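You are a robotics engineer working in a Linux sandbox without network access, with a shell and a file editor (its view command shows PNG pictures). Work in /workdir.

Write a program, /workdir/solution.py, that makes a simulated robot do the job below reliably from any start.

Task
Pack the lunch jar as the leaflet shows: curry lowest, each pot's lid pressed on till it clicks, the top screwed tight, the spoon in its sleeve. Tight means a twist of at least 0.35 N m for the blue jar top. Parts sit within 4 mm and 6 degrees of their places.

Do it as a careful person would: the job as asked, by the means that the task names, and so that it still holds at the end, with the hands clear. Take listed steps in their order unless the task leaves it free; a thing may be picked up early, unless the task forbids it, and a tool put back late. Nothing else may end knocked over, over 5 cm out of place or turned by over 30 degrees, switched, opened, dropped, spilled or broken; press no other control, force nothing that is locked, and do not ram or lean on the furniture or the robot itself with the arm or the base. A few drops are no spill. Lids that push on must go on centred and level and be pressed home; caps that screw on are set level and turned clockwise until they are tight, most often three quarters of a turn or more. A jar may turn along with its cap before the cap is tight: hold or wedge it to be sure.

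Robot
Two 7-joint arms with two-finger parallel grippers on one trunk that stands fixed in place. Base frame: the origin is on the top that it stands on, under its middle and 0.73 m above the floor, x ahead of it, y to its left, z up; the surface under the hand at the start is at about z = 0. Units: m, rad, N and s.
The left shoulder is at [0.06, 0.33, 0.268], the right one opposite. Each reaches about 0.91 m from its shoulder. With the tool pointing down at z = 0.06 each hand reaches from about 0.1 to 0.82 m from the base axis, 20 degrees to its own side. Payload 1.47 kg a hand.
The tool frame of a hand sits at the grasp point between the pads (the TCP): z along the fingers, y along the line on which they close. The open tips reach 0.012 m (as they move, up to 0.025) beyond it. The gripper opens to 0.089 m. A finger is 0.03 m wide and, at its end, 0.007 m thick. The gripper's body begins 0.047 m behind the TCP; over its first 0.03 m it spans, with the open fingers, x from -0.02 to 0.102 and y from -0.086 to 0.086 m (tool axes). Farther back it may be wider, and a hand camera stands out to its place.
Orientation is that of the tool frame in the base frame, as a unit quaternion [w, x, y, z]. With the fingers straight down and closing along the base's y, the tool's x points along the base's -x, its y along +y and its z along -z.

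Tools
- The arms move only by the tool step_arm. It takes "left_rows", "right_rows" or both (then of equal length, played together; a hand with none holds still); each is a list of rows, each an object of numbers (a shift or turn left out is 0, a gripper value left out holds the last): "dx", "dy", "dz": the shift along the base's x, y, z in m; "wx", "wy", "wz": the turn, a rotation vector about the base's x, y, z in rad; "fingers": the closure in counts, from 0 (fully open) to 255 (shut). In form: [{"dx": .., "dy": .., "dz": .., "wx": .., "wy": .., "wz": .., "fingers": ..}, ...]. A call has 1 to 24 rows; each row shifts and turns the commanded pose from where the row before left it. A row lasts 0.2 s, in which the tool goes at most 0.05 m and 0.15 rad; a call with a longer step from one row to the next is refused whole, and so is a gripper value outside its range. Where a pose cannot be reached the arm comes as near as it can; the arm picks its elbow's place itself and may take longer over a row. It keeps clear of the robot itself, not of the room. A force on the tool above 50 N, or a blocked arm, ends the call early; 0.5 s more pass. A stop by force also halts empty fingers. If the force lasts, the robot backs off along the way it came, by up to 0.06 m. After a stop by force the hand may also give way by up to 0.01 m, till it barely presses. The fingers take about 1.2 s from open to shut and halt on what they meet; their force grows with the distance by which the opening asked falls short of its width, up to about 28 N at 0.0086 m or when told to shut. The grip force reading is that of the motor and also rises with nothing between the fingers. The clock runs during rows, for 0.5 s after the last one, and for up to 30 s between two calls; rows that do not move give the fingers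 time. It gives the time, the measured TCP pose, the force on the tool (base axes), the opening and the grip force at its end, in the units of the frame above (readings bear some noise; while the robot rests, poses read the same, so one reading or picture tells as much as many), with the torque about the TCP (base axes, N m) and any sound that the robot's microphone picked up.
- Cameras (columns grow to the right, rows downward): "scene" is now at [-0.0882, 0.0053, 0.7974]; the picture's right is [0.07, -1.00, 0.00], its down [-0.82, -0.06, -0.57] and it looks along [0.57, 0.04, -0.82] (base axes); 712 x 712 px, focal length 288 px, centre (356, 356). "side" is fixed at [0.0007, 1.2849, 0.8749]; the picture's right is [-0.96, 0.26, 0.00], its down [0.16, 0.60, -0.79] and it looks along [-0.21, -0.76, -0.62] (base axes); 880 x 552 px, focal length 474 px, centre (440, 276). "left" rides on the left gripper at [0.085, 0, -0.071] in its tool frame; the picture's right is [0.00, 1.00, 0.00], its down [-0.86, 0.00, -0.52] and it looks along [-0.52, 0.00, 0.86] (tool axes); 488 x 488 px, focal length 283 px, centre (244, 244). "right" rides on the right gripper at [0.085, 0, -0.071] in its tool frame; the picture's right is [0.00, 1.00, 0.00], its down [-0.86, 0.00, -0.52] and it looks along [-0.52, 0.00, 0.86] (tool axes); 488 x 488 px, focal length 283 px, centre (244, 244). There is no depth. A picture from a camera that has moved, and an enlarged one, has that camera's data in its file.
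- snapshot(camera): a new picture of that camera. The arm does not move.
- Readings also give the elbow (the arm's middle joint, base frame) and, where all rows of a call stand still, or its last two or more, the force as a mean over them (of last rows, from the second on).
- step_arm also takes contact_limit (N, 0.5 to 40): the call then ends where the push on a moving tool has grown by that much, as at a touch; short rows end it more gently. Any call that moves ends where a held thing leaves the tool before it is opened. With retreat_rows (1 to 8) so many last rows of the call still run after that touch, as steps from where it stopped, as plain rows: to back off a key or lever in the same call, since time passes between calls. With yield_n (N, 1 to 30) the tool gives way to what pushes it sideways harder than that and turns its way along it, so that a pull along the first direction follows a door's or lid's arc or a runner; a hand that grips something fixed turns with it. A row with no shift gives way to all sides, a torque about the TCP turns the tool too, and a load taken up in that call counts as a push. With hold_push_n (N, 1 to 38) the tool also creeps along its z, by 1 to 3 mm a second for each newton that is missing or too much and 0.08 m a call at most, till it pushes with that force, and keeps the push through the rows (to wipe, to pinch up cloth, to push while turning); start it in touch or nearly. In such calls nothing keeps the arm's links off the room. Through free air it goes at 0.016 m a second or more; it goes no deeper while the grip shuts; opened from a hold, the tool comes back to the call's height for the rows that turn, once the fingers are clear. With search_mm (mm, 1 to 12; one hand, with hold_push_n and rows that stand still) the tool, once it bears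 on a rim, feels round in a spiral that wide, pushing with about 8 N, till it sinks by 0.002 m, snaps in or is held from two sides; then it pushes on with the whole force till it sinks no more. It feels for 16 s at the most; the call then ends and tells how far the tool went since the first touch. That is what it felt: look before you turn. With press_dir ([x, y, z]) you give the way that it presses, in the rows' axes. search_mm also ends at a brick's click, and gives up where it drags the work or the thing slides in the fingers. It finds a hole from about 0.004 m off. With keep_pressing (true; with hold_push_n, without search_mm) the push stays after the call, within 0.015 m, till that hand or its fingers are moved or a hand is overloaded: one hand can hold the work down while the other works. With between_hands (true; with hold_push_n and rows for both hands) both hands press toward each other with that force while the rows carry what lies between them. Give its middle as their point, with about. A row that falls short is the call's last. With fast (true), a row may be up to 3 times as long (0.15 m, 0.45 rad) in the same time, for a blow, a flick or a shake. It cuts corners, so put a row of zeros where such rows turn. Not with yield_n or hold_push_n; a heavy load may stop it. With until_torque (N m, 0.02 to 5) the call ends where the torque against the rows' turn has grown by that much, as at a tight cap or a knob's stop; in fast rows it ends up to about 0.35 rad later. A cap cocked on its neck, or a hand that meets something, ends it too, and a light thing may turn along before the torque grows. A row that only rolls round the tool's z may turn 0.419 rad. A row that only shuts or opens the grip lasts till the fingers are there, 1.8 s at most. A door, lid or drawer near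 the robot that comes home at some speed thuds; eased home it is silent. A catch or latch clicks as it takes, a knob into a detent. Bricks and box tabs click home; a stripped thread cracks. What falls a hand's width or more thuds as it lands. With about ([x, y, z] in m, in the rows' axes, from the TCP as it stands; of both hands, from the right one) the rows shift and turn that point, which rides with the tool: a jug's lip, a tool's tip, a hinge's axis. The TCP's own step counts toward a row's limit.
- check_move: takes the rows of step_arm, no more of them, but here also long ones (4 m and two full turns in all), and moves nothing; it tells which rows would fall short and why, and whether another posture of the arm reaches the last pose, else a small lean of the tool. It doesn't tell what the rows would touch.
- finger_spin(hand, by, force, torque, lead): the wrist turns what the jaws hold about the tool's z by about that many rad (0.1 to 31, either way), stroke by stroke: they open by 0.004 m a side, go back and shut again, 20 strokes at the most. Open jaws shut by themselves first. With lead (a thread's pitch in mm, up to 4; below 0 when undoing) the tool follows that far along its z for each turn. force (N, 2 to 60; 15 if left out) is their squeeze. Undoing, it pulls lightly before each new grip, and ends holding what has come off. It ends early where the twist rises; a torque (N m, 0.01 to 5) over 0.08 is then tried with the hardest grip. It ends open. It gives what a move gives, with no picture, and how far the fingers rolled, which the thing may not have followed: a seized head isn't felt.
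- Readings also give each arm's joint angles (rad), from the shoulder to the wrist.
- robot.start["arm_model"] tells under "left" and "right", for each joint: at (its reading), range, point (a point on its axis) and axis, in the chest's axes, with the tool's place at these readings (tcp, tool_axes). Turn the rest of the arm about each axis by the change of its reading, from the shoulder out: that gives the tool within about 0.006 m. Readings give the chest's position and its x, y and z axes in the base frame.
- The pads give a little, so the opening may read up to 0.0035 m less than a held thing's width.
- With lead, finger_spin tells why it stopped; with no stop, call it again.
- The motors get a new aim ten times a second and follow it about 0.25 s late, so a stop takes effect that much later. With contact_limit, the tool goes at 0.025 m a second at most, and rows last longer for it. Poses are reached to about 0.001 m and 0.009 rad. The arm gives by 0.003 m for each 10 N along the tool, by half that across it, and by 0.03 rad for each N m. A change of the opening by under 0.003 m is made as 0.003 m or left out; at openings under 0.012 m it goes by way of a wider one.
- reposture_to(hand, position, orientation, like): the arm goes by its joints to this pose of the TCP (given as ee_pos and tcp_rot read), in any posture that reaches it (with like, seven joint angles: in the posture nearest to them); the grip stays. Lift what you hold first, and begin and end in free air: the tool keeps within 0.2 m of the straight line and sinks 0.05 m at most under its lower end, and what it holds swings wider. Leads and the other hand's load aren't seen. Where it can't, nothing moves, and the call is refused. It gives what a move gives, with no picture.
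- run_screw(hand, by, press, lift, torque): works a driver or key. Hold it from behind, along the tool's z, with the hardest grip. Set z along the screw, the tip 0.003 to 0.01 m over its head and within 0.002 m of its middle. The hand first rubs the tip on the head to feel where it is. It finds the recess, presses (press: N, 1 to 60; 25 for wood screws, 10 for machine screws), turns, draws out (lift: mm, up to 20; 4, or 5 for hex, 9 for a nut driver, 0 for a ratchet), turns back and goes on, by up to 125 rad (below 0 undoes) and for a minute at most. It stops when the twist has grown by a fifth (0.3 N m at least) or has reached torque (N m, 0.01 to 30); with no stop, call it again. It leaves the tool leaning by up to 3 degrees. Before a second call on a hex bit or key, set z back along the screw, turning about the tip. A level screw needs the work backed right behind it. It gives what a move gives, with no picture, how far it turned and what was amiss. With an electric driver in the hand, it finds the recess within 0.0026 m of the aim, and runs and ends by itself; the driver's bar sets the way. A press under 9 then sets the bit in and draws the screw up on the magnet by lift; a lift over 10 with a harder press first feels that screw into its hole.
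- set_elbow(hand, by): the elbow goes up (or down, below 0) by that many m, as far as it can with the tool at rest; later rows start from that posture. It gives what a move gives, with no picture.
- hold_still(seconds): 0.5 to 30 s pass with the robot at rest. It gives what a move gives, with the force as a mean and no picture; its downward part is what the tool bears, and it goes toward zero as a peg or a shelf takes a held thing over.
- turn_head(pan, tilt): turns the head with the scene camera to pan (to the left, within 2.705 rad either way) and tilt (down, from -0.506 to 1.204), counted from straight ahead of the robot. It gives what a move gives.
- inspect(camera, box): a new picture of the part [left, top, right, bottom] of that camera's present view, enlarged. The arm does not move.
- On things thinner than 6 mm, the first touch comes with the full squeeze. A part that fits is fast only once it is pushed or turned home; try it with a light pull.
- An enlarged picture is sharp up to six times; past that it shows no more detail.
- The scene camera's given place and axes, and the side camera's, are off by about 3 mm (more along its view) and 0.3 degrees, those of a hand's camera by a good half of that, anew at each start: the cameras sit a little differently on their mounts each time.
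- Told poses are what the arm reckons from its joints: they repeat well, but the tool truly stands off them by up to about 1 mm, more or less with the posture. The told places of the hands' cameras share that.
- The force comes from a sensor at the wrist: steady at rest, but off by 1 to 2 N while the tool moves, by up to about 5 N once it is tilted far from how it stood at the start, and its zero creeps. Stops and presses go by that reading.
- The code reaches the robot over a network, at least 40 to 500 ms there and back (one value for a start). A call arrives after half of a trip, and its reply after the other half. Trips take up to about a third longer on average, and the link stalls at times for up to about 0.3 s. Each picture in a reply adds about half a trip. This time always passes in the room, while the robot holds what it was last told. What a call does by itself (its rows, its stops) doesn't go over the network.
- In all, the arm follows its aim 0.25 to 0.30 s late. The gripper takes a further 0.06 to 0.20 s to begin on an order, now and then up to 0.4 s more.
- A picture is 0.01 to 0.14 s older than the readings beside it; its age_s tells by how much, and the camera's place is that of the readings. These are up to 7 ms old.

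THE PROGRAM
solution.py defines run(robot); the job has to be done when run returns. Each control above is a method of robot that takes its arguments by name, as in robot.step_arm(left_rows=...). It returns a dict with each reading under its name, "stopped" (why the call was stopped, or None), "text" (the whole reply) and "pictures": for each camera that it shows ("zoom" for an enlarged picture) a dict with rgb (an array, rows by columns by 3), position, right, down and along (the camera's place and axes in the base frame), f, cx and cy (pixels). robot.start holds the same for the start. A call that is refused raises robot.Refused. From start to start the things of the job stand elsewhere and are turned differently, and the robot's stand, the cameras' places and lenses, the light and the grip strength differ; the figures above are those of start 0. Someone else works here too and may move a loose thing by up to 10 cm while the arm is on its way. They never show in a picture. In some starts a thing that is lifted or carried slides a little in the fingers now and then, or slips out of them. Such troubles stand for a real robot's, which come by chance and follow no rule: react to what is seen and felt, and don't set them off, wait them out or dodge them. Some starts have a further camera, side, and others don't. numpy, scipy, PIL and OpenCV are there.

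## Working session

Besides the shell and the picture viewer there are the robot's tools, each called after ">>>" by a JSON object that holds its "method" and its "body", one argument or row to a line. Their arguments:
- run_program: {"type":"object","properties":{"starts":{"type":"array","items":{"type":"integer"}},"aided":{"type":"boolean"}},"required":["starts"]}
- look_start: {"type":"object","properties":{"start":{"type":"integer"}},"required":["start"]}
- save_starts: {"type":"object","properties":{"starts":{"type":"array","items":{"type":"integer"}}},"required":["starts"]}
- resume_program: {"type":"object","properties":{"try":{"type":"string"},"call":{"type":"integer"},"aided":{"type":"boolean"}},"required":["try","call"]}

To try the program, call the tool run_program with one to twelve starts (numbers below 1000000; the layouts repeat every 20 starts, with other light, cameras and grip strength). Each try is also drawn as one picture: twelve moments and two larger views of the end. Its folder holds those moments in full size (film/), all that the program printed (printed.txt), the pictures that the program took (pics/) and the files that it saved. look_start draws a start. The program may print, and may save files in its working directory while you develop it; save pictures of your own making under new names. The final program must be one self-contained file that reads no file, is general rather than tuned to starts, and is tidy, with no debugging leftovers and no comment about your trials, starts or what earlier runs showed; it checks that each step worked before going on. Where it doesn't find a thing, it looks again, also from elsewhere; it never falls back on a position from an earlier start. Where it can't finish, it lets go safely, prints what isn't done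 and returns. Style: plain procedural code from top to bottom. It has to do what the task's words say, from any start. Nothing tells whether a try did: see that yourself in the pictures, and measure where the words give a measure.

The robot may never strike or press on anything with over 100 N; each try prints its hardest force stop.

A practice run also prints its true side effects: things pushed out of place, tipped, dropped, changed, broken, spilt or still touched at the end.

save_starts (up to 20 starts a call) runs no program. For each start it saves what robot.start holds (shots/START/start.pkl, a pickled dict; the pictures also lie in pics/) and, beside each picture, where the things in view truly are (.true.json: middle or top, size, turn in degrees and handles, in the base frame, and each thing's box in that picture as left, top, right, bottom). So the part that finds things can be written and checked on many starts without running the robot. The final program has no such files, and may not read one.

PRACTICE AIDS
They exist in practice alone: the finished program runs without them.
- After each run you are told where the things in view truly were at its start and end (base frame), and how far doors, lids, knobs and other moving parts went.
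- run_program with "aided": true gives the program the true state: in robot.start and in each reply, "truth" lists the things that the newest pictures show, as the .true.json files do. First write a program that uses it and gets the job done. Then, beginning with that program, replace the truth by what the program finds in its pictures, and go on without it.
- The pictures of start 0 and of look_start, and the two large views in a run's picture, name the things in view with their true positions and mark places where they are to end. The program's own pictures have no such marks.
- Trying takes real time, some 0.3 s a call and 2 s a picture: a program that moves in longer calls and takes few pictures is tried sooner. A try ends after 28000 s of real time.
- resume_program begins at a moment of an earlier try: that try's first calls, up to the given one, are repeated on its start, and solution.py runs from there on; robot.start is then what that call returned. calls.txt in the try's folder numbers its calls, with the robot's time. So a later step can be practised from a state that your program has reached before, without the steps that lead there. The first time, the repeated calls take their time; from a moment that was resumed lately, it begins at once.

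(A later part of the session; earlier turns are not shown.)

View /workdir/pics/all_scene.png

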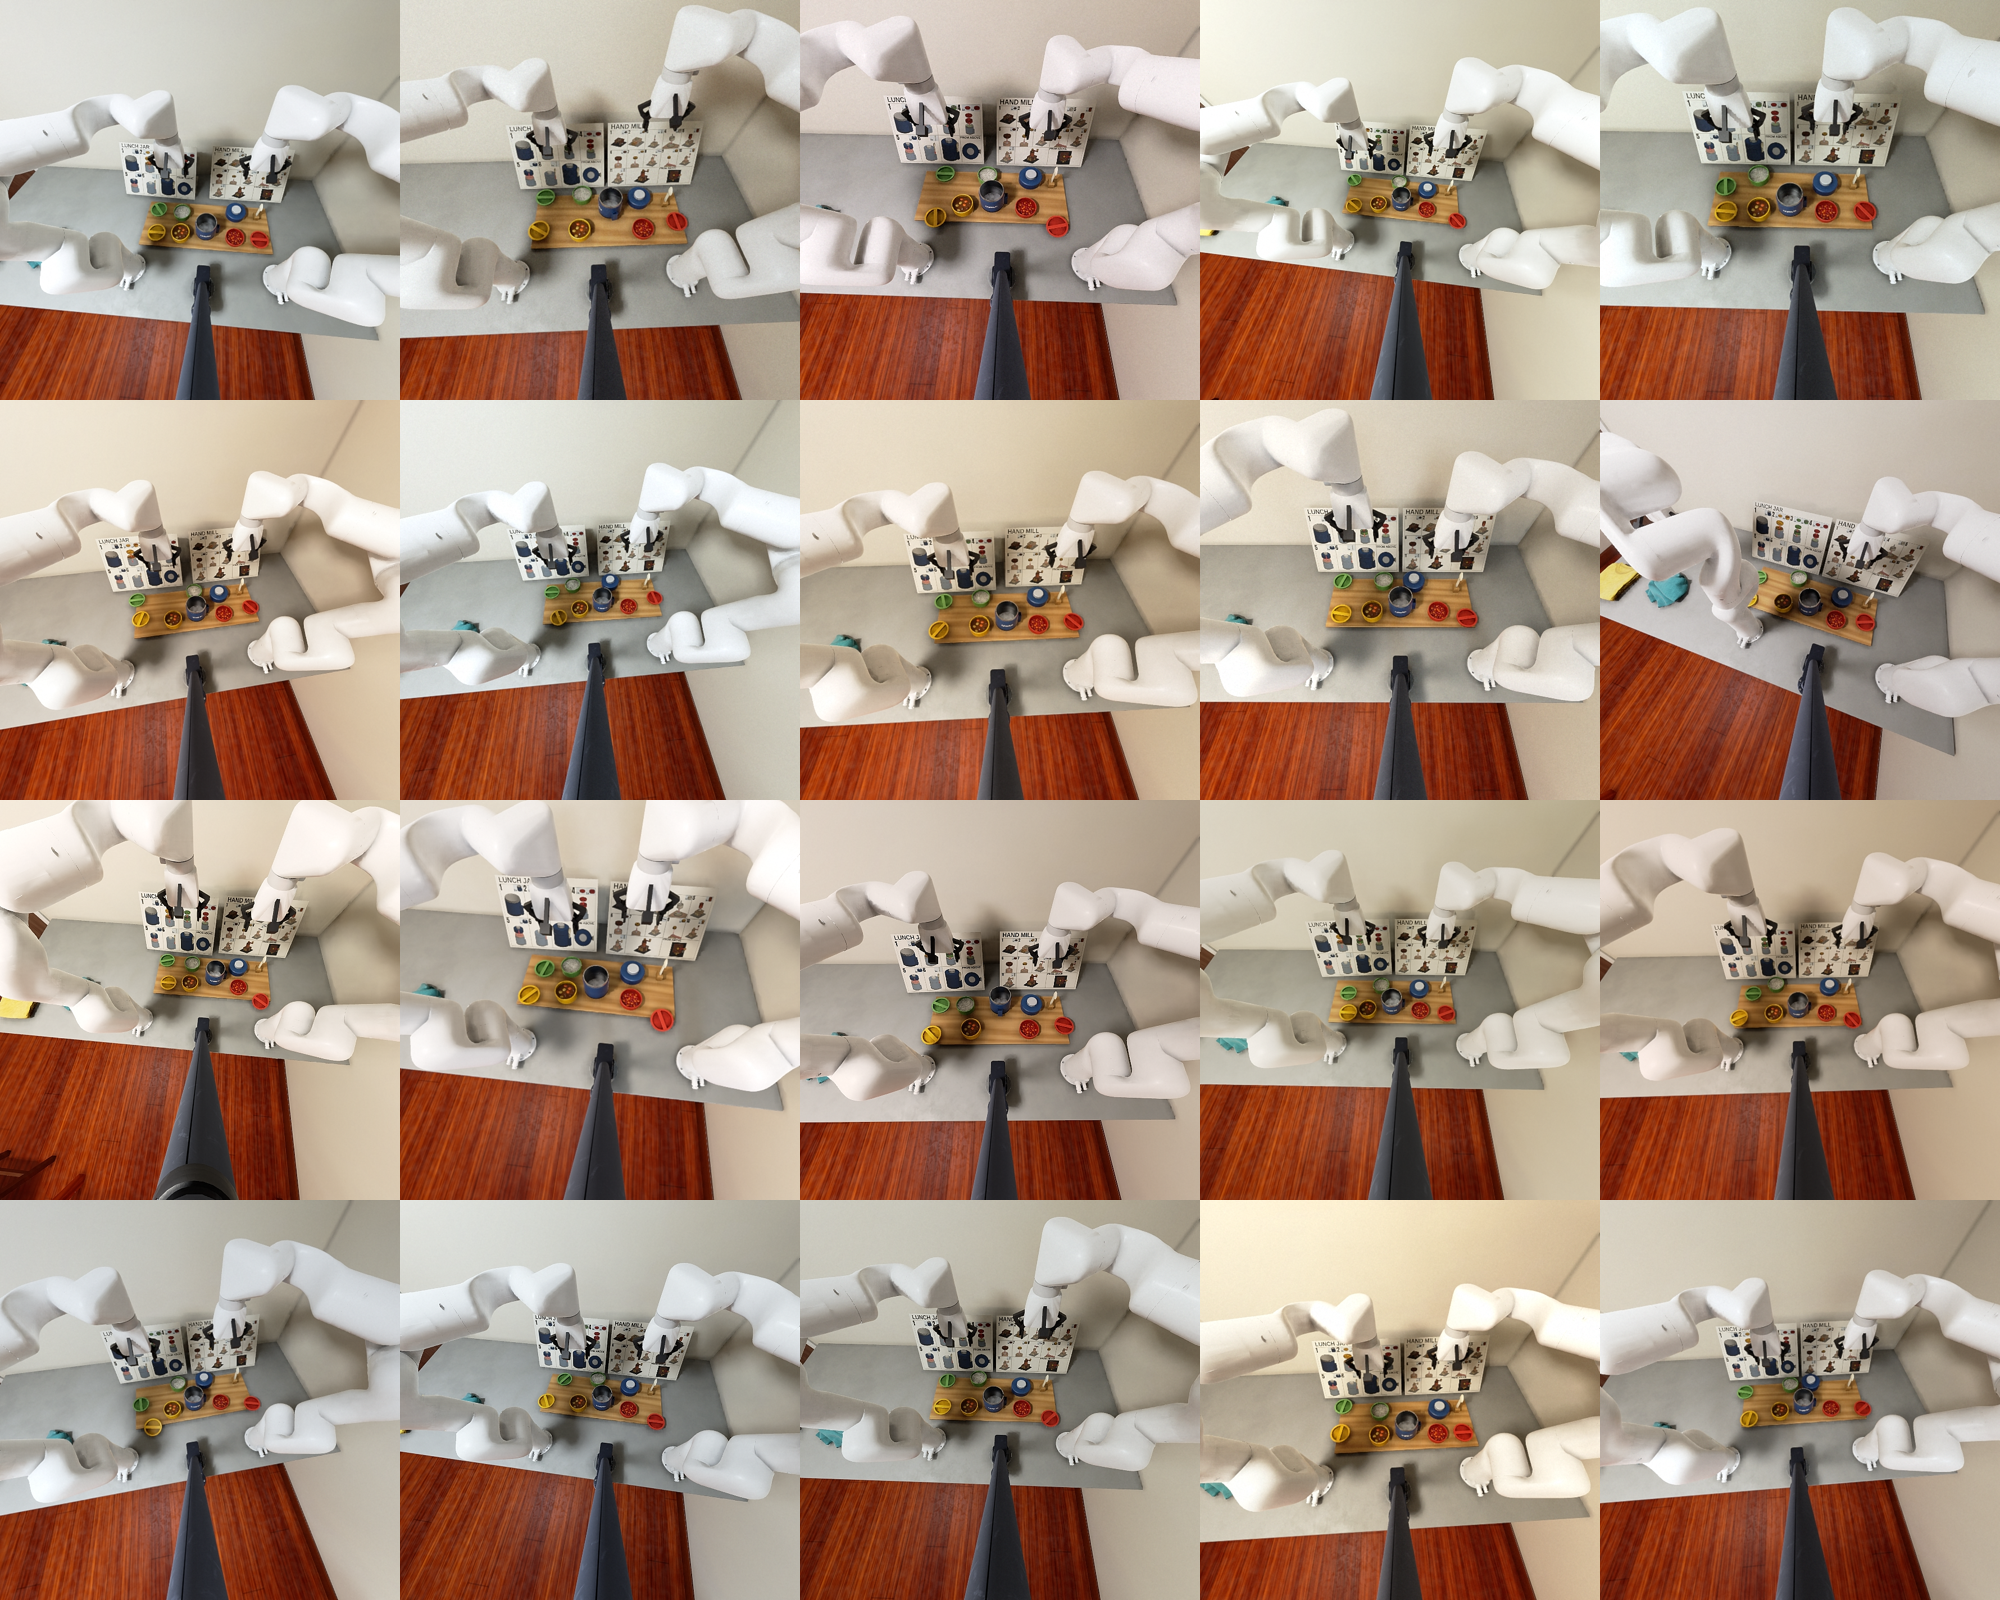

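```bash
cd /workdir; cat > lib0.py <<'E'
import numpy as np, cv2
from scipy.spatial.transform import Rotation as Rot
from PIL import Image
DOWN=np.array([[-1.,0,0],[0,1,0],[0,0,-1]])
S={}
def note(r):
    S.update({k:v for k,v in r.items() if k!='pictures'}); return r
def pose(h):
    q=S[h+'_tcp_rot']; return np.array(S[h+'_ee_pos']), Rot.from_quat([q[1],q[2],q[3],q[0]]).as_matrix()
def down(yaw=0,pitch=0):
    return Rot.from_euler('z',yaw).as_matrix()@Rot.from_euler('y',pitch).as_matrix()@DOWN
def rows_to(h,p,R,step=0.045,n=None,fingers=None):
    p0,R0=pose(h); d=np.array(p)-p0; w=Rot.from_matrix(R@R0.T).as_rotvec() if R is not None else np.zeros(3)
    n=n or max(1,int(np.ceil(max(np.linalg.norm(d)/step,np.linalg.norm(w)/0.14))))
    rows=[dict(dx=d[0]/n,dy=d[1]/n,dz=d[2]/n,wx=w[0]/n,wy=w[1]/n,wz=w[2]/n) for _ in range(n)]
    if fingers is not None: rows[0]['fingers']=fingers
    return rows
def go(robot,h,p,R=None,step=0.045,fingers=None,**kw):
    rows=rows_to(h,p,R,step,fingers=fingers)
    for i in range(0,len(rows),24):
        r=note(robot.step_arm(**{h+'_rows':rows[i:i+24]},**kw))
        if r['stopped']: print('STOP',r['stopped']); break
    return r
def save(r,name):
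    import json
    for c,p in r['pictures'].items():
        Image.fromarray(p['rgb']).save(f'{name}_{c}.png')
        json.dump({k:(v.tolist() if hasattr(v,'tolist') else v) for k,v in p.items() if k!='rgb'},open(f'{name}_{c}.json','w'))
def proj(p,X):
    d=np.array(X)-p['position']; z=d@p['along']; return np.array([p['cx']+p['f']*(d@p['right'])/z,p['cy']+p['f']*(d@p['down'])/z])
def zoom(robot,cam,pic,X,half):
    c=proj(pic,X); H,W=pic['rgb'].shape[:2]
    b=[int(max(0,c[0]-half)),int(max(0,c[1]-half)),int(min(W,c[0]+half)),int(min(H,c[1]+half))]
    return robot.inspect(camera=cam,box=b)
E
cat lib0.py > solution.py; cat >> solution.py <<'E'
def run(robot):
    note(robot.start)
    r=go(robot,'left',[0.3,0.55,0.35],down())
    print(r['text']); print(list(r['pictures']))
    r=go(robot,'right',[0.3,-0.5,0.35],down())
    r=robot.snapshot(camera='scene'); sc=r['pictures']['scene']
    r=robot.inspect(camera='scene',box=[205,245,365,365]); save(r,'leaf'); print(r['text'], r['pictures']['zoom']['rgb'].shape)
    r=robot.inspect(camera='scene',box=[240,350,360,470]); save(r,'bl')
    r=robot.inspect(camera='scene',box=[340,350,460,470]); save(r,'br')
    r=robot.inspect(camera='scene',box=[240,330,500,470]); save(r,'ball'); print(r['pictures']['zoom']['rgb'].shape)
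    r=go(robot,'left',[0.33,0.284,0.33],down(0,-0.45))
    r=robot.snapshot(camera='left'); save(r,'leafh')
    r=robot.inspect(camera='left',box=[0,0,488,488]); save(r,'leafh'); print(r['pictures']['zoom']['rgb'].shape)
    r=robot.inspect(camera='left',box=[0,0,244,244]); save(r,'leafh1'); print(r['pictures']['zoom']['rgb'].shape)
    r=robot.inspect(camera='left',box=[244,0,488,244]); save(r,'leafh2')
E
```

```text
(no output)
```

>>> {"method": "run_program", "body": {
  "starts": [0],
  "aided": true
}}

```text
start 0: the program ran to its end; ended at 14 s after 12 calls; force stops 0; side effects: none; picture: runs/002_start0/film.png
truly, at the start (base frame, m): lunch jar middle [0.265, -0.007, 0.064], turned -90.0 degrees; yellow curry pot middle [0.235, 0.125, 0.032], turned -90.0 degrees; green rice pot middle [0.355, 0.134, 0.03], turned 89.0 degrees; red relish pot middle [0.235, -0.145, 0.025], turned -90.0 degrees; lunch spoon middle [0.365, -0.264, 0.076], turned -90.0 degrees; yellow pot lid middle [0.235, 0.25, 0.019], turned -90.0 degrees; green pot lid middle [0.371, 0.268, 0.019], turned 39.0 degrees; red pot lid middle [0.235, -0.268, 0.019], turned -90.0 degrees; blue jar top middle [0.379, -0.156, 0.039], turned 175.0 degrees; lunch jar leaflet middle [0.567, 0.284, 0.133], turned -92.0 degrees; hand mill leaflet middle [0.577, -0.22, 0.133], turned -90.0 degrees; beech board middle [0.3, 0.0, 0.021], turned -90.0 degrees
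truly, at the end (base frame, m): lunch jar middle [0.265, -0.007, 0.064], turned -90.0 degrees; yellow curry pot middle [0.235, 0.125, 0.032], turned -90.0 degrees; green rice pot middle [0.355, 0.134, 0.03], turned 89.0 degrees; red relish pot middle [0.235, -0.145, 0.025], turned -90.0 degrees; lunch spoon middle [0.365, -0.264, 0.076], turned -90.0 degrees; yellow pot lid middle [0.235, 0.25, 0.019], turned -90.0 degrees; green pot lid middle [0.371, 0.268, 0.019], turned 39.0 degrees; red pot lid middle [0.235, -0.268, 0.019], turned -90.0 degrees; blue jar top middle [0.379, -0.156, 0.039], turned 175.0 degrees; lunch jar leaflet middle [0.567, 0.284, 0.133], turned -92.0 degrees; beech board middle [0.3, 0.0, 0.021], turned -90.0 degrees
time_s: 3.6
left_ee_pos: [0.3004, 0.5494, 0.3508]
left_tcp_rot: [0.0, 0.0, 1.0, 0.0]
left_wrist_force: [0.2, -0.2, -0.2]
left_torque: [0.02, 0.03, 0.0]
left_gripper_width: 0.0888
left_grasp_force: 0.0
left_joint angles: [0.986, -1.267, -0.761, 2.065, -0.84, 2.058, -2.913]
left_elbow: [-0.0582, 0.574, 0.3921]
right_ee_pos: [0.3459, -0.1831, 0.3559]
right_tcp_rot: [0.0, -0.001, 1.0, 0.0]
right_wrist_force: [0.2, -0.2, 0.1]
right_torque: [0.03, 0.03, 0.0]
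right_gripper_width: 0.0888
right_grasp_force: 0.0
right_joint angles: [1.08, -0.593, -0.424, 2.152, -0.232, 1.543, -2.414]
right_elbow: [0.0199, -0.45, 0.5379]
left joints allow a turn about the tool's z of: [0.524, -6.283]
chest position: [0.0001, -0.0001, 0.2681]
chest axes: [[1.0, 0.0, 0.0], [0.0, 1.0, 0.0], [0.0, 0.0, 1.0]]
head pan, tilt: [0.075, 0.962]
[]
4.45 times; it has an f, cx and cy of its own (712, 712, 3)
(712, 712, 3)
(488, 488, 3)
(488, 488, 3)
```

```bash
cd /workdir; ls -R runs/002_start0; cat runs/002_start0/calls.txt; ls runs
```

```text
runs/002_start0:
ball_zoom.json
ball_zoom.png
bl_zoom.json
bl_zoom.png
br_zoom.json
br_zoom.png
calls.txt
film
film.png
leaf_zoom.json
leaf_zoom.png
leafh1_zoom.json
leafh1_zoom.png
leafh2_zoom.json
leafh2_zoom.png
leafh_left.json
leafh_left.png
leafh_zoom.json
leafh_zoom.png
pics
printed.txt
solution.py

runs/002_start0/film:
00_0s.png
01_0s.png
02_6s.png
03_6s.png
04_6s.png
05_6s.png
06_6s.png
07_12s.png
08_12s.png
09_12s.png
10_14s.png
11_14s.png

runs/002_start0/pics:
000_left.json
000_left.png
000_right.json
000_right.png
000_scene.json
000_scene.png
000_side.json
000_side.png
004_scene.json
004_scene.png
005_zoom.json
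005_zoom.png
006_zoom.json
006_zoom.png
007_zoom.json
007_zoom.png
008_zoom.json
008_zoom.png
010_left.json
010_left.png
012_zoom.json
012_zoom.png
013_zoom.json
013_zoom.png
014_zoom.json
014_zoom.png
1 3.6 s step_arm
2 6.2 s step_arm
3 6.5 s snapshot
4 6.9 s inspect
5 7.6 s inspect
6 8.2 s inspect
7 9.0 s inspect
8 11.5 s step_arm
9 11.8 s snapshot
10 12.4 s inspect
11 12.9 s inspect
12 13.5 s inspect
002_start0
```

View /workdir/runs/002_start0/leaf_zoom.png

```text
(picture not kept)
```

View /workdir/runs/002_start0/bl_zoom.png

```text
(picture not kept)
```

View /workdir/runs/002_start0/br_zoom.png

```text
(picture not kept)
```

```bash
cd /workdir; cat lib0.py > solution.py; cat >> solution.py <<'E'
def run(robot):
    note(robot.start)
    print(robot.start['truth'][:2])
    sd=robot.start['pictures']['side']
    save(zoom(robot,'side',sd,[0.235,0.25,0.02],40),'s_ylid')
    save(zoom(robot,'side',sd,[0.371,0.268,0.02],40),'s_glid')
    save(zoom(robot,'side',sd,[0.265,0.0,0.07],40),'s_jar')
    save(zoom(robot,'side',sd,[0.365,-0.264,0.07],40),'s_spoon')
    r=go(robot,'left',[0.3,0.45,0.25],down())
    # right hand looks straight down at things
    def top(name,X,h,half=80,yaw=0):
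        R=down(yaw,0.543)
        cam=np.array([X[0],X[1],h]); p=cam-R@np.array([0.085,0,-0.071])
        r=go(robot,'right',p,R); print(name,S['right_ee_pos'],p,S['right_joint angles'])
        r=robot.snapshot(camera='right'); save(r,name)
        save(zoom(robot,'right',r['pictures']['right'],X,half),name)
    top('t_jar',[0.265,-0.03,0.1],0.3,110)
    top('t_rpot',[0.235,-0.145,0.03],0.26)
    top('t_rlid',[0.235,-0.268,0.03],0.26)
    top('t_spoon',[0.365,-0.264,0.1],0.33,50)
    top('t_top',[0.379,-0.156,0.05],0.3)
    # shut fingers
    r=go(robot,'right',[0.3,-0.2,0.3],down())
    for c in (0,100,150,200,220,240,255):
        r=note(robot.step_arm(right_rows=[dict(fingers=c)])); print(c,r['right_gripper_width'],r['right_grasp_force'],r['time_s'])
    save(robot.snapshot(camera='right'),'shut')
    r=go(robot,'right',[0.3,-0.35,0.35],down(),fingers=0)
    # low side views with the left hand
    def sideview(name,X,cam,half=80):
        al=np.array(X)-cam; al/=np.linalg.norm(al)
        yaw=np.arctan2(al[1],al[0]); el=np.arcsin(-al[2])
        R=down(yaw,el-(np.pi/2-0.543))
        p=np.array(cam)-R@np.array([0.085,0,-0.071])
        print(name,p)
        r=go(robot,'left',p,R); print(name,S['left_ee_pos'],p,S['left_joint angles'])
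        r=robot.snapshot(camera='left'); save(r,name)
        return r['pictures']['left']
    r=go(robot,'left',[0.3,0.5,0.25],down(-1.57))
    pc=sideview('v1',[0.3,0.1,0.03],np.array([0.3,0.58,0.12]))
    for n,X,hf in (('ylid',[0.235,0.25,0.02],50),('glid',[0.371,0.268,0.02],50),('jar',[0.265,0,0.06],45),('spoon',[0.365,-0.264,0.07],41),('ypot',[0.235,0.125,0.03],41)):
        save(zoom(robot,'left',pc,X,hf),'v1_'+n)
E
```

```text
(no output)
```

>>> {"method": "run_program", "body": {
  "starts": [0],
  "aided": true
}}

```text
start 0: the program ran to its end; ended at 39 s after 38 calls; force stops 0; side effects: none; picture: runs/003_start0/film.png
truly, at the start (base frame, m): lunch jar middle [0.265, -0.007, 0.064], turned -90.0 degrees; yellow curry pot middle [0.235, 0.125, 0.032], turned -90.0 degrees; green rice pot middle [0.355, 0.134, 0.03], turned 89.0 degrees; red relish pot middle [0.235, -0.145, 0.025], turned -90.0 degrees; lunch spoon middle [0.365, -0.264, 0.076], turned -90.0 degrees; yellow pot lid middle [0.235, 0.25, 0.019], turned -90.0 degrees; green pot lid middle [0.371, 0.268, 0.019], turned 39.0 degrees; red pot lid middle [0.235, -0.268, 0.019], turned -90.0 degrees; blue jar top middle [0.379, -0.156, 0.039], turned 175.0 degrees; lunch jar leaflet middle [0.567, 0.284, 0.133], turned -92.0 degrees; hand mill leaflet middle [0.577, -0.22, 0.133], turned -90.0 degrees; beech board middle [0.3, 0.0, 0.021], turned -90.0 degrees
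truly, at the end (base frame, m): lunch jar middle [0.265, -0.007, 0.064], turned -90.0 degrees; yellow curry pot middle [0.235, 0.125, 0.032], turned -90.0 degrees; green rice pot middle [0.355, 0.134, 0.03], turned 89.0 degrees; red relish pot middle [0.235, -0.145, 0.025], turned -90.0 degrees; lunch spoon middle [0.365, -0.264, 0.076], turned -90.0 degrees; yellow pot lid middle [0.235, 0.25, 0.019], turned -90.0 degrees; green pot lid middle [0.371, 0.268, 0.019], turned 39.0 degrees; red pot lid middle [0.235, -0.268, 0.019], turned -90.0 degrees; blue jar top middle [0.379, -0.156, 0.039], turned 175.0 degrees; lunch jar leaflet middle [0.567, 0.284, 0.133], turned -92.0 degrees; teal t-shirt middle [0.122, 0.74, 0.022], its own corners (two of the hem, then the upper outer ends) [[0.071, 0.717, 0.003], [0.126, 0.746, 0.002], [0.154, 0.678, 0.001], [0.078, 0.855, 0.002]], the middle of its top edge [0.167, 0.775, 0.002], 22% lying open; hand mill leaflet middle [0.577, -0.22, 0.133], turned -90.0 degrees
[{'name': 'lunch jar', 'centre': [0.265, -0.007, 0.064], 'size': [0.118, 0.104, 0.104], 'yaw': -90.0, 'tilt': 0, 'foot_top_z': [0.012, 0.116]}, {'name': 'yellow curry pot', 'centre': [0.235, 0.125, 0.032], 'size': [0.09, 0.09, 0.04], 'yaw': -90.0, 'tilt': 0, 'foot_top_z': [0.012, 0.052]}]
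t_jar [0.3006, -0.03, 0.1949] [ 0.30108762 -0.03        0.19529239] [1.21, 0.093, -0.536, 2.051, 0.374, 1.468, -2.599]
t_rpot [0.2708, -0.1456, 0.1551] [ 0.27108762 -0.145       0.15529239] [1.103, -0.183, -0.578, 2.431, 0.182, 1.337, -2.674]
t_rlid [0.2718, -0.2676, 0.156] [ 0.27108762 -0.268       0.15529239] [0.946, -0.398, -0.735, 2.552, -0.094, 1.417, -2.777]
t_spoon [0.4013, -0.2637, 0.2253] [ 0.40108762 -0.264       0.22529239] [0.963, 0.072, -0.846, 1.981, 0.11, 1.653, -3.058]
t_top [0.4148, -0.1561, 0.1954] [ 0.41508762 -0.156       0.19529239] [1.052, 0.279, -0.778, 1.869, 0.312, 1.62, -2.978]
0 0.0888 0.2 21.4
100 0.054 0.1 23.0
150 0.0367 0.0 24.5
200 0.0189 0.0 26.1
220 0.012 0.1 27.3
240 0.0061 0.0 28.6
255 0.0 22.6 30.1
v1 [0.3        0.47043527 0.13617311]
v1 [0.2994, 0.4756, 0.2513] [0.3        0.47043527 0.13617311] [1.689, -2.018, -0.506, 2.353, -1.047, 2.616, -3.06]
```

```bash
cd /workdir; cat > mont.py <<'E'
import sys
from PIL import Image
out=sys.argv[1]; cols=int(sys.argv[2]); sz=int(sys.argv[3]); fs=sys.argv[4:]
rows=(len(fs)+cols-1)//cols
W=Image.new('RGB',(cols*sz,rows*sz))
for k,f in enumerate(fs):
    i=Image.open(f).convert('RGB'); s=sz/max(i.size); i=i.resize((int(i.size[0]*s),int(i.size[1]*s)),Image.LANCZOS)
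    W.paste(i,((k%cols)*sz,(k//cols)*sz))
W.save(out)
E
cd runs/003_start0; python3 ../../mont.py ../../pics/m.png 3 488 t_jar_zoom.png t_rpot_zoom.png t_rlid_zoom.png t_spoon_zoom.png t_top_zoom.png shut_right.png;  python3 ../../mont.py ../../pics/m2.png 3 488 s_ylid_zoom.png s_jar_zoom.png s_spoon_zoom.png v1_ylid_zoom.png v1_jar_zoom.png v1_spoon_zoom.png
```

```text
(no output)
```

View /workdir/pics/m.png

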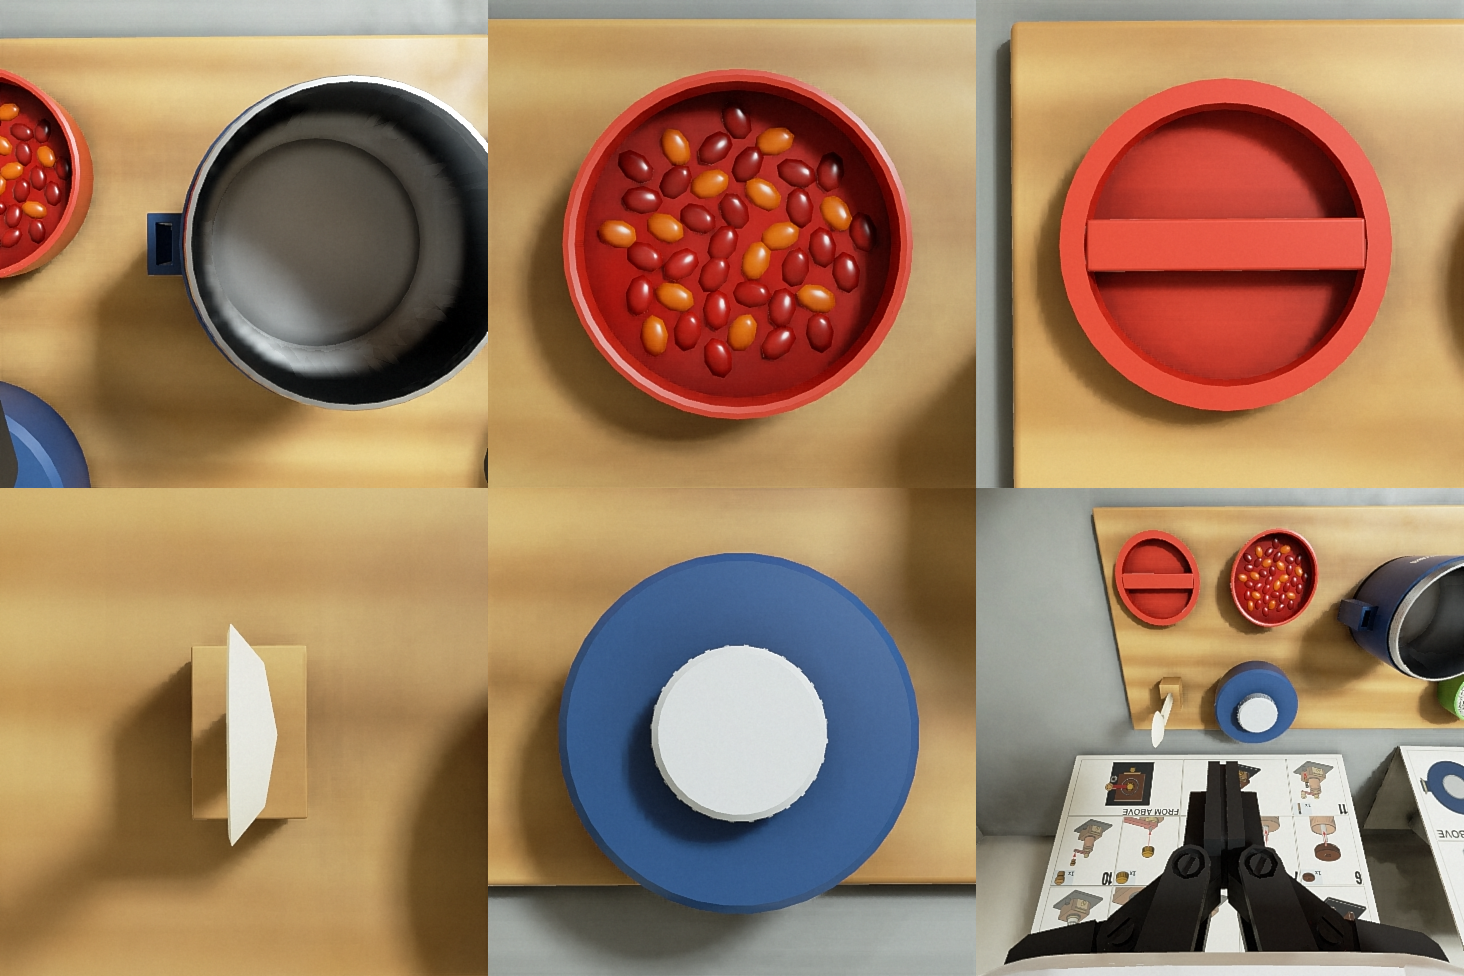

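View /workdir/pics/m2.png

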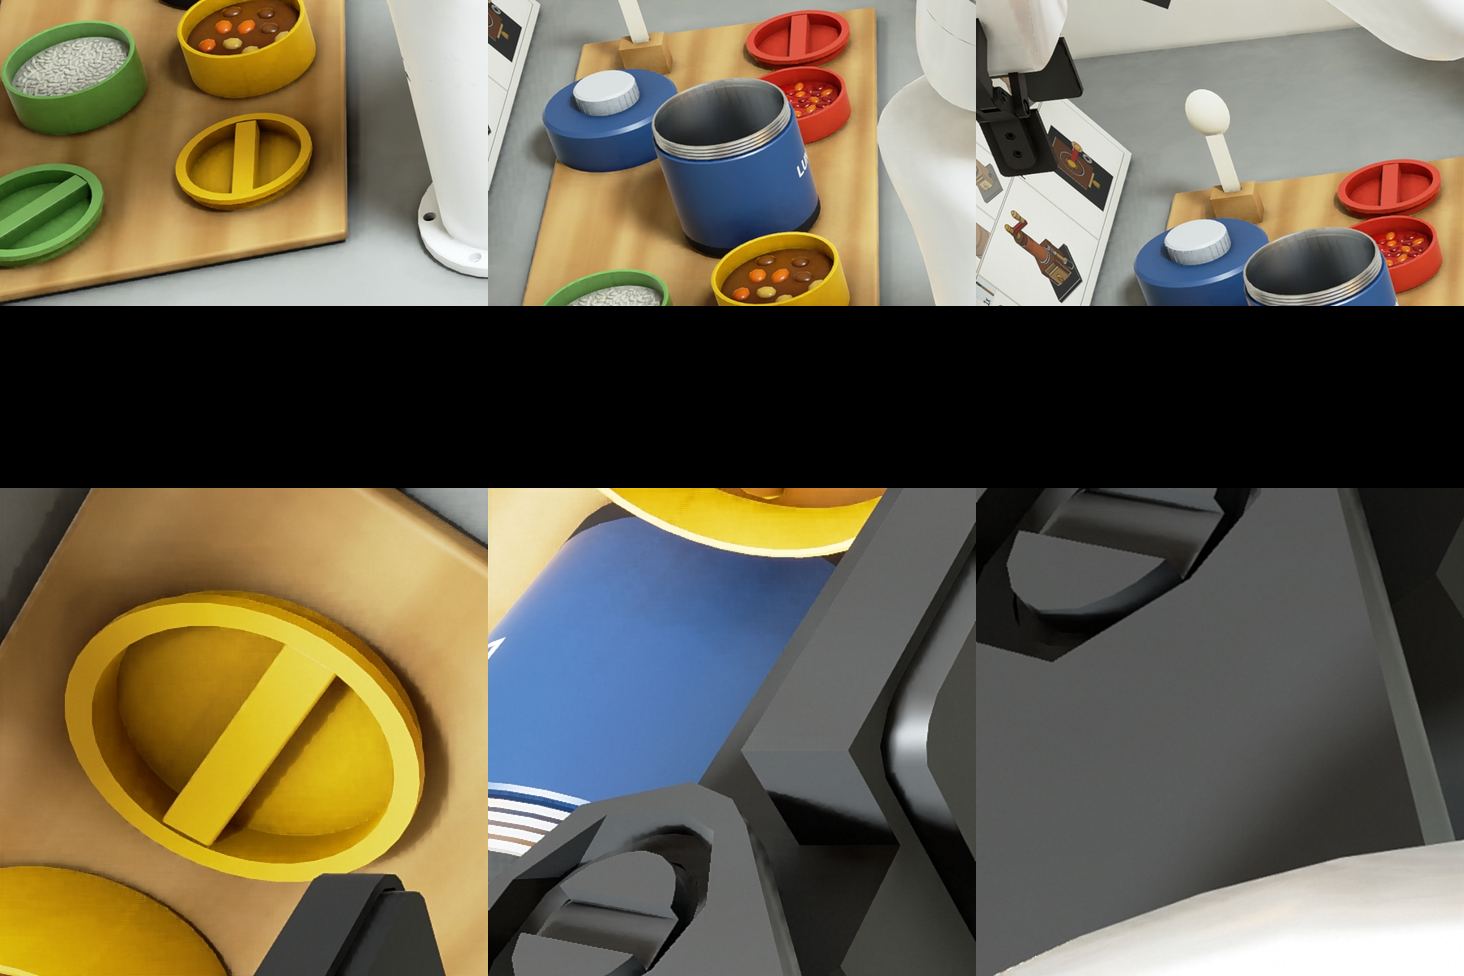

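```bash
cd /workdir; cat lib0.py > solution.py; cat >> solution.py <<'E'
def run(robot):
    note(robot.start)
    def sideview(h,name,p,yaw,pitch,zs):
        r=go(robot,h,p,down(yaw,pitch)); print(name,S[h+'_ee_pos'],p,S[h+'_joint angles'])
        r=robot.snapshot(camera=h); save(r,name); pc=r['pictures'][h]
        for n,X,hf in zs:
            try: save(zoom(robot,h,pc,X,hf),name+'_'+n)
            except Exception as e: print(e)
    go(robot,'left',[0.25,0.5,0.3],down())
    r=robot.inspect(camera='scene',box=[285,305,345,355]); save(r,'leaf')
    go(robot,'right',[0.3,-0.3,0.25],down(0.6))
    go(robot,'right',[0.3,-0.42,0.25],down(0.6))
    sideview('right','a',[0.31,-0.40,0.09],0.6,-0.3,[('spoon',[0.365,-0.264,0.08],140)])
    go(robot,'right',[0.3,-0.42,0.25],down(0.0))
    sideview('right','b',[0.27,-0.15,0.10],0.0,-0.2,[('spoon',[0.365,-0.264,0.08],120),('top',[0.379,-0.156,0.04],120),('sleeve',[0.265,-0.06,0.04],100)])
    go(robot,'right',[0.3,-0.2,0.25],down(0.0))
    go(robot,'right',[0.3,-0.45,0.3],down(0.0))
    # left hand looks at right hand's fingers
    go(robot,'left',[0.3,0.1,0.3],down())
    sideview('left','c',[0.30,-0.09,0.17],0.0,0.0,[('sleeve',[0.265,-0.06,0.06],60),('spoon',[0.365,-0.264,0.08],90)])
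    go(robot,'left',[0.3,0.1,0.3],down())
    sideview('left','d',[0.30,0.26,0.09],0.0,0.0,[('glid',[0.371,0.268,0.02],110)])
    go(robot,'left',[0.3,0.3,0.25],down())
    go(robot,'left',[0.3,0.45,0.25],down(np.pi/2))
    sd=robot.snapshot(camera='side')['pictures']['side']
    for c in (0,140,215):
        robot.step_arm(left_rows=[dict(fingers=c)])
        save(zoom(robot,'side',sd,[0.3,0.45,0.3],75),'fing%d'%c)
    go(robot,'left',[0.3,0.45,0.25],down(0))
    save(zoom(robot,'side',sd,[0.3,0.45,0.3],75),'fingx')
    print(S['left_ee_pos'])
E
```

```text
(no output)
```

>>> {"method": "run_program", "body": {
  "starts": [0]
}}

```text
start 0: the program ran to its end; ended at 49 s after 35 calls; force stops 0; side effects: none; picture: runs/004_start0/film.png
truly, at the start (base frame, m): lunch jar middle [0.265, -0.007, 0.064], turned -90.0 degrees; yellow curry pot middle [0.235, 0.125, 0.032], turned -90.0 degrees; green rice pot middle [0.355, 0.134, 0.03], turned 89.0 degrees; red relish pot middle [0.235, -0.145, 0.025], turned -90.0 degrees; lunch spoon middle [0.365, -0.264, 0.076], turned -90.0 degrees; yellow pot lid middle [0.235, 0.25, 0.019], turned -90.0 degrees; green pot lid middle [0.371, 0.268, 0.019], turned 39.0 degrees; red pot lid middle [0.235, -0.268, 0.019], turned -90.0 degrees; blue jar top middle [0.379, -0.156, 0.039], turned 175.0 degrees; lunch jar leaflet middle [0.567, 0.284, 0.133], turned -92.0 degrees; hand mill leaflet middle [0.577, -0.22, 0.133], turned -90.0 degrees; beech board middle [0.3, 0.0, 0.021], turned -90.0 degrees
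truly, at the end (base frame, m): lunch jar middle [0.265, -0.007, 0.064], turned -90.0 degrees; yellow curry pot middle [0.235, 0.125, 0.032], turned -90.0 degrees; green rice pot middle [0.355, 0.134, 0.03], turned 89.0 degrees; red relish pot middle [0.235, -0.145, 0.025], turned -90.0 degrees; lunch spoon middle [0.365, -0.264, 0.076], turned -90.0 degrees; yellow pot lid middle [0.235, 0.25, 0.019], turned -90.0 degrees; green pot lid middle [0.371, 0.268, 0.019], turned 39.0 degrees; red pot lid middle [0.235, -0.268, 0.019], turned -90.0 degrees; blue jar top middle [0.379, -0.156, 0.039], turned 175.0 degrees; lunch jar leaflet middle [0.567, 0.284, 0.133], turned -92.0 degrees; hand mill leaflet middle [0.577, -0.22, 0.133], turned -90.0 degrees; teal t-shirt middle [0.122, 0.74, 0.022], its own corners (two of the hem, then the upper outer ends) [[0.071, 0.717, 0.003], [0.126, 0.746, 0.002], [0.154, 0.678, 0.001], [0.078, 0.855, 0.002]], the middle of its top edge [0.167, 0.775, 0.002], 22% lying open
STOP stopped in row 3 (right hand): the arm was blocked (forearm on something outside); the commanded pose is now the measured one
a [0.3069, -0.4024, 0.1503] [0.31, -0.4, 0.09] [1.033, -2.016, -1.038, 2.81, -1.229, 1.977, -3.056]
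STOP stopped in row 5 (right hand): the arm was blocked (forearm on something outside); the commanded pose is now the measured one
b [0.2702, -0.1501, 0.1004] [0.27, -0.15, 0.1] [1.796, -1.065, -1.086, 2.899, -1.203, 1.201, -1.497]
STOP stopped in row 6 (right hand): the arm was blocked (forearm on something outside); the commanded pose is now the measured one
c [0.3007, -0.091, 0.1707] [0.3, -0.09, 0.17] [1.318, 0.115, -0.274, 2.082, 0.038, 0.948, -2.119]
d [0.3014, 0.2594, 0.0896] [0.3, 0.26, 0.09] [0.894, -0.661, -0.721, 2.943, -0.599, 0.826, -2.423]
[0.2994, 0.45, 0.2495]
```

```bash
cd /workdir/runs/004_start0; python3 ../../mont.py ../../pics/m.png 3 488 leaf_zoom.png a_spoon_zoom.png b_spoon_zoom.png b_top_zoom.png b_sleeve_zoom.png c_sleeve_zoom.png;  python3 ../../mont.py ../../pics/m2.png 2 700 fing0_zoom.png fing215_zoom.png fingx_zoom.png d_glid_zoom.png; ls film; python3 -c "
from PIL import Image; print(Image.open('film.png').size, Image.open('film/00_0s.png').size)"
```

```text
00_0s.png
01_6s.png
02_6s.png
03_12s.png
04_18s.png
05_25s.png
06_25s.png
07_31s.png
08_38s.png
09_44s.png
10_44s.png
11_49s.png
(1280, 1000) (640, 400)
```

View /workdir/runs/004_start0/film.png

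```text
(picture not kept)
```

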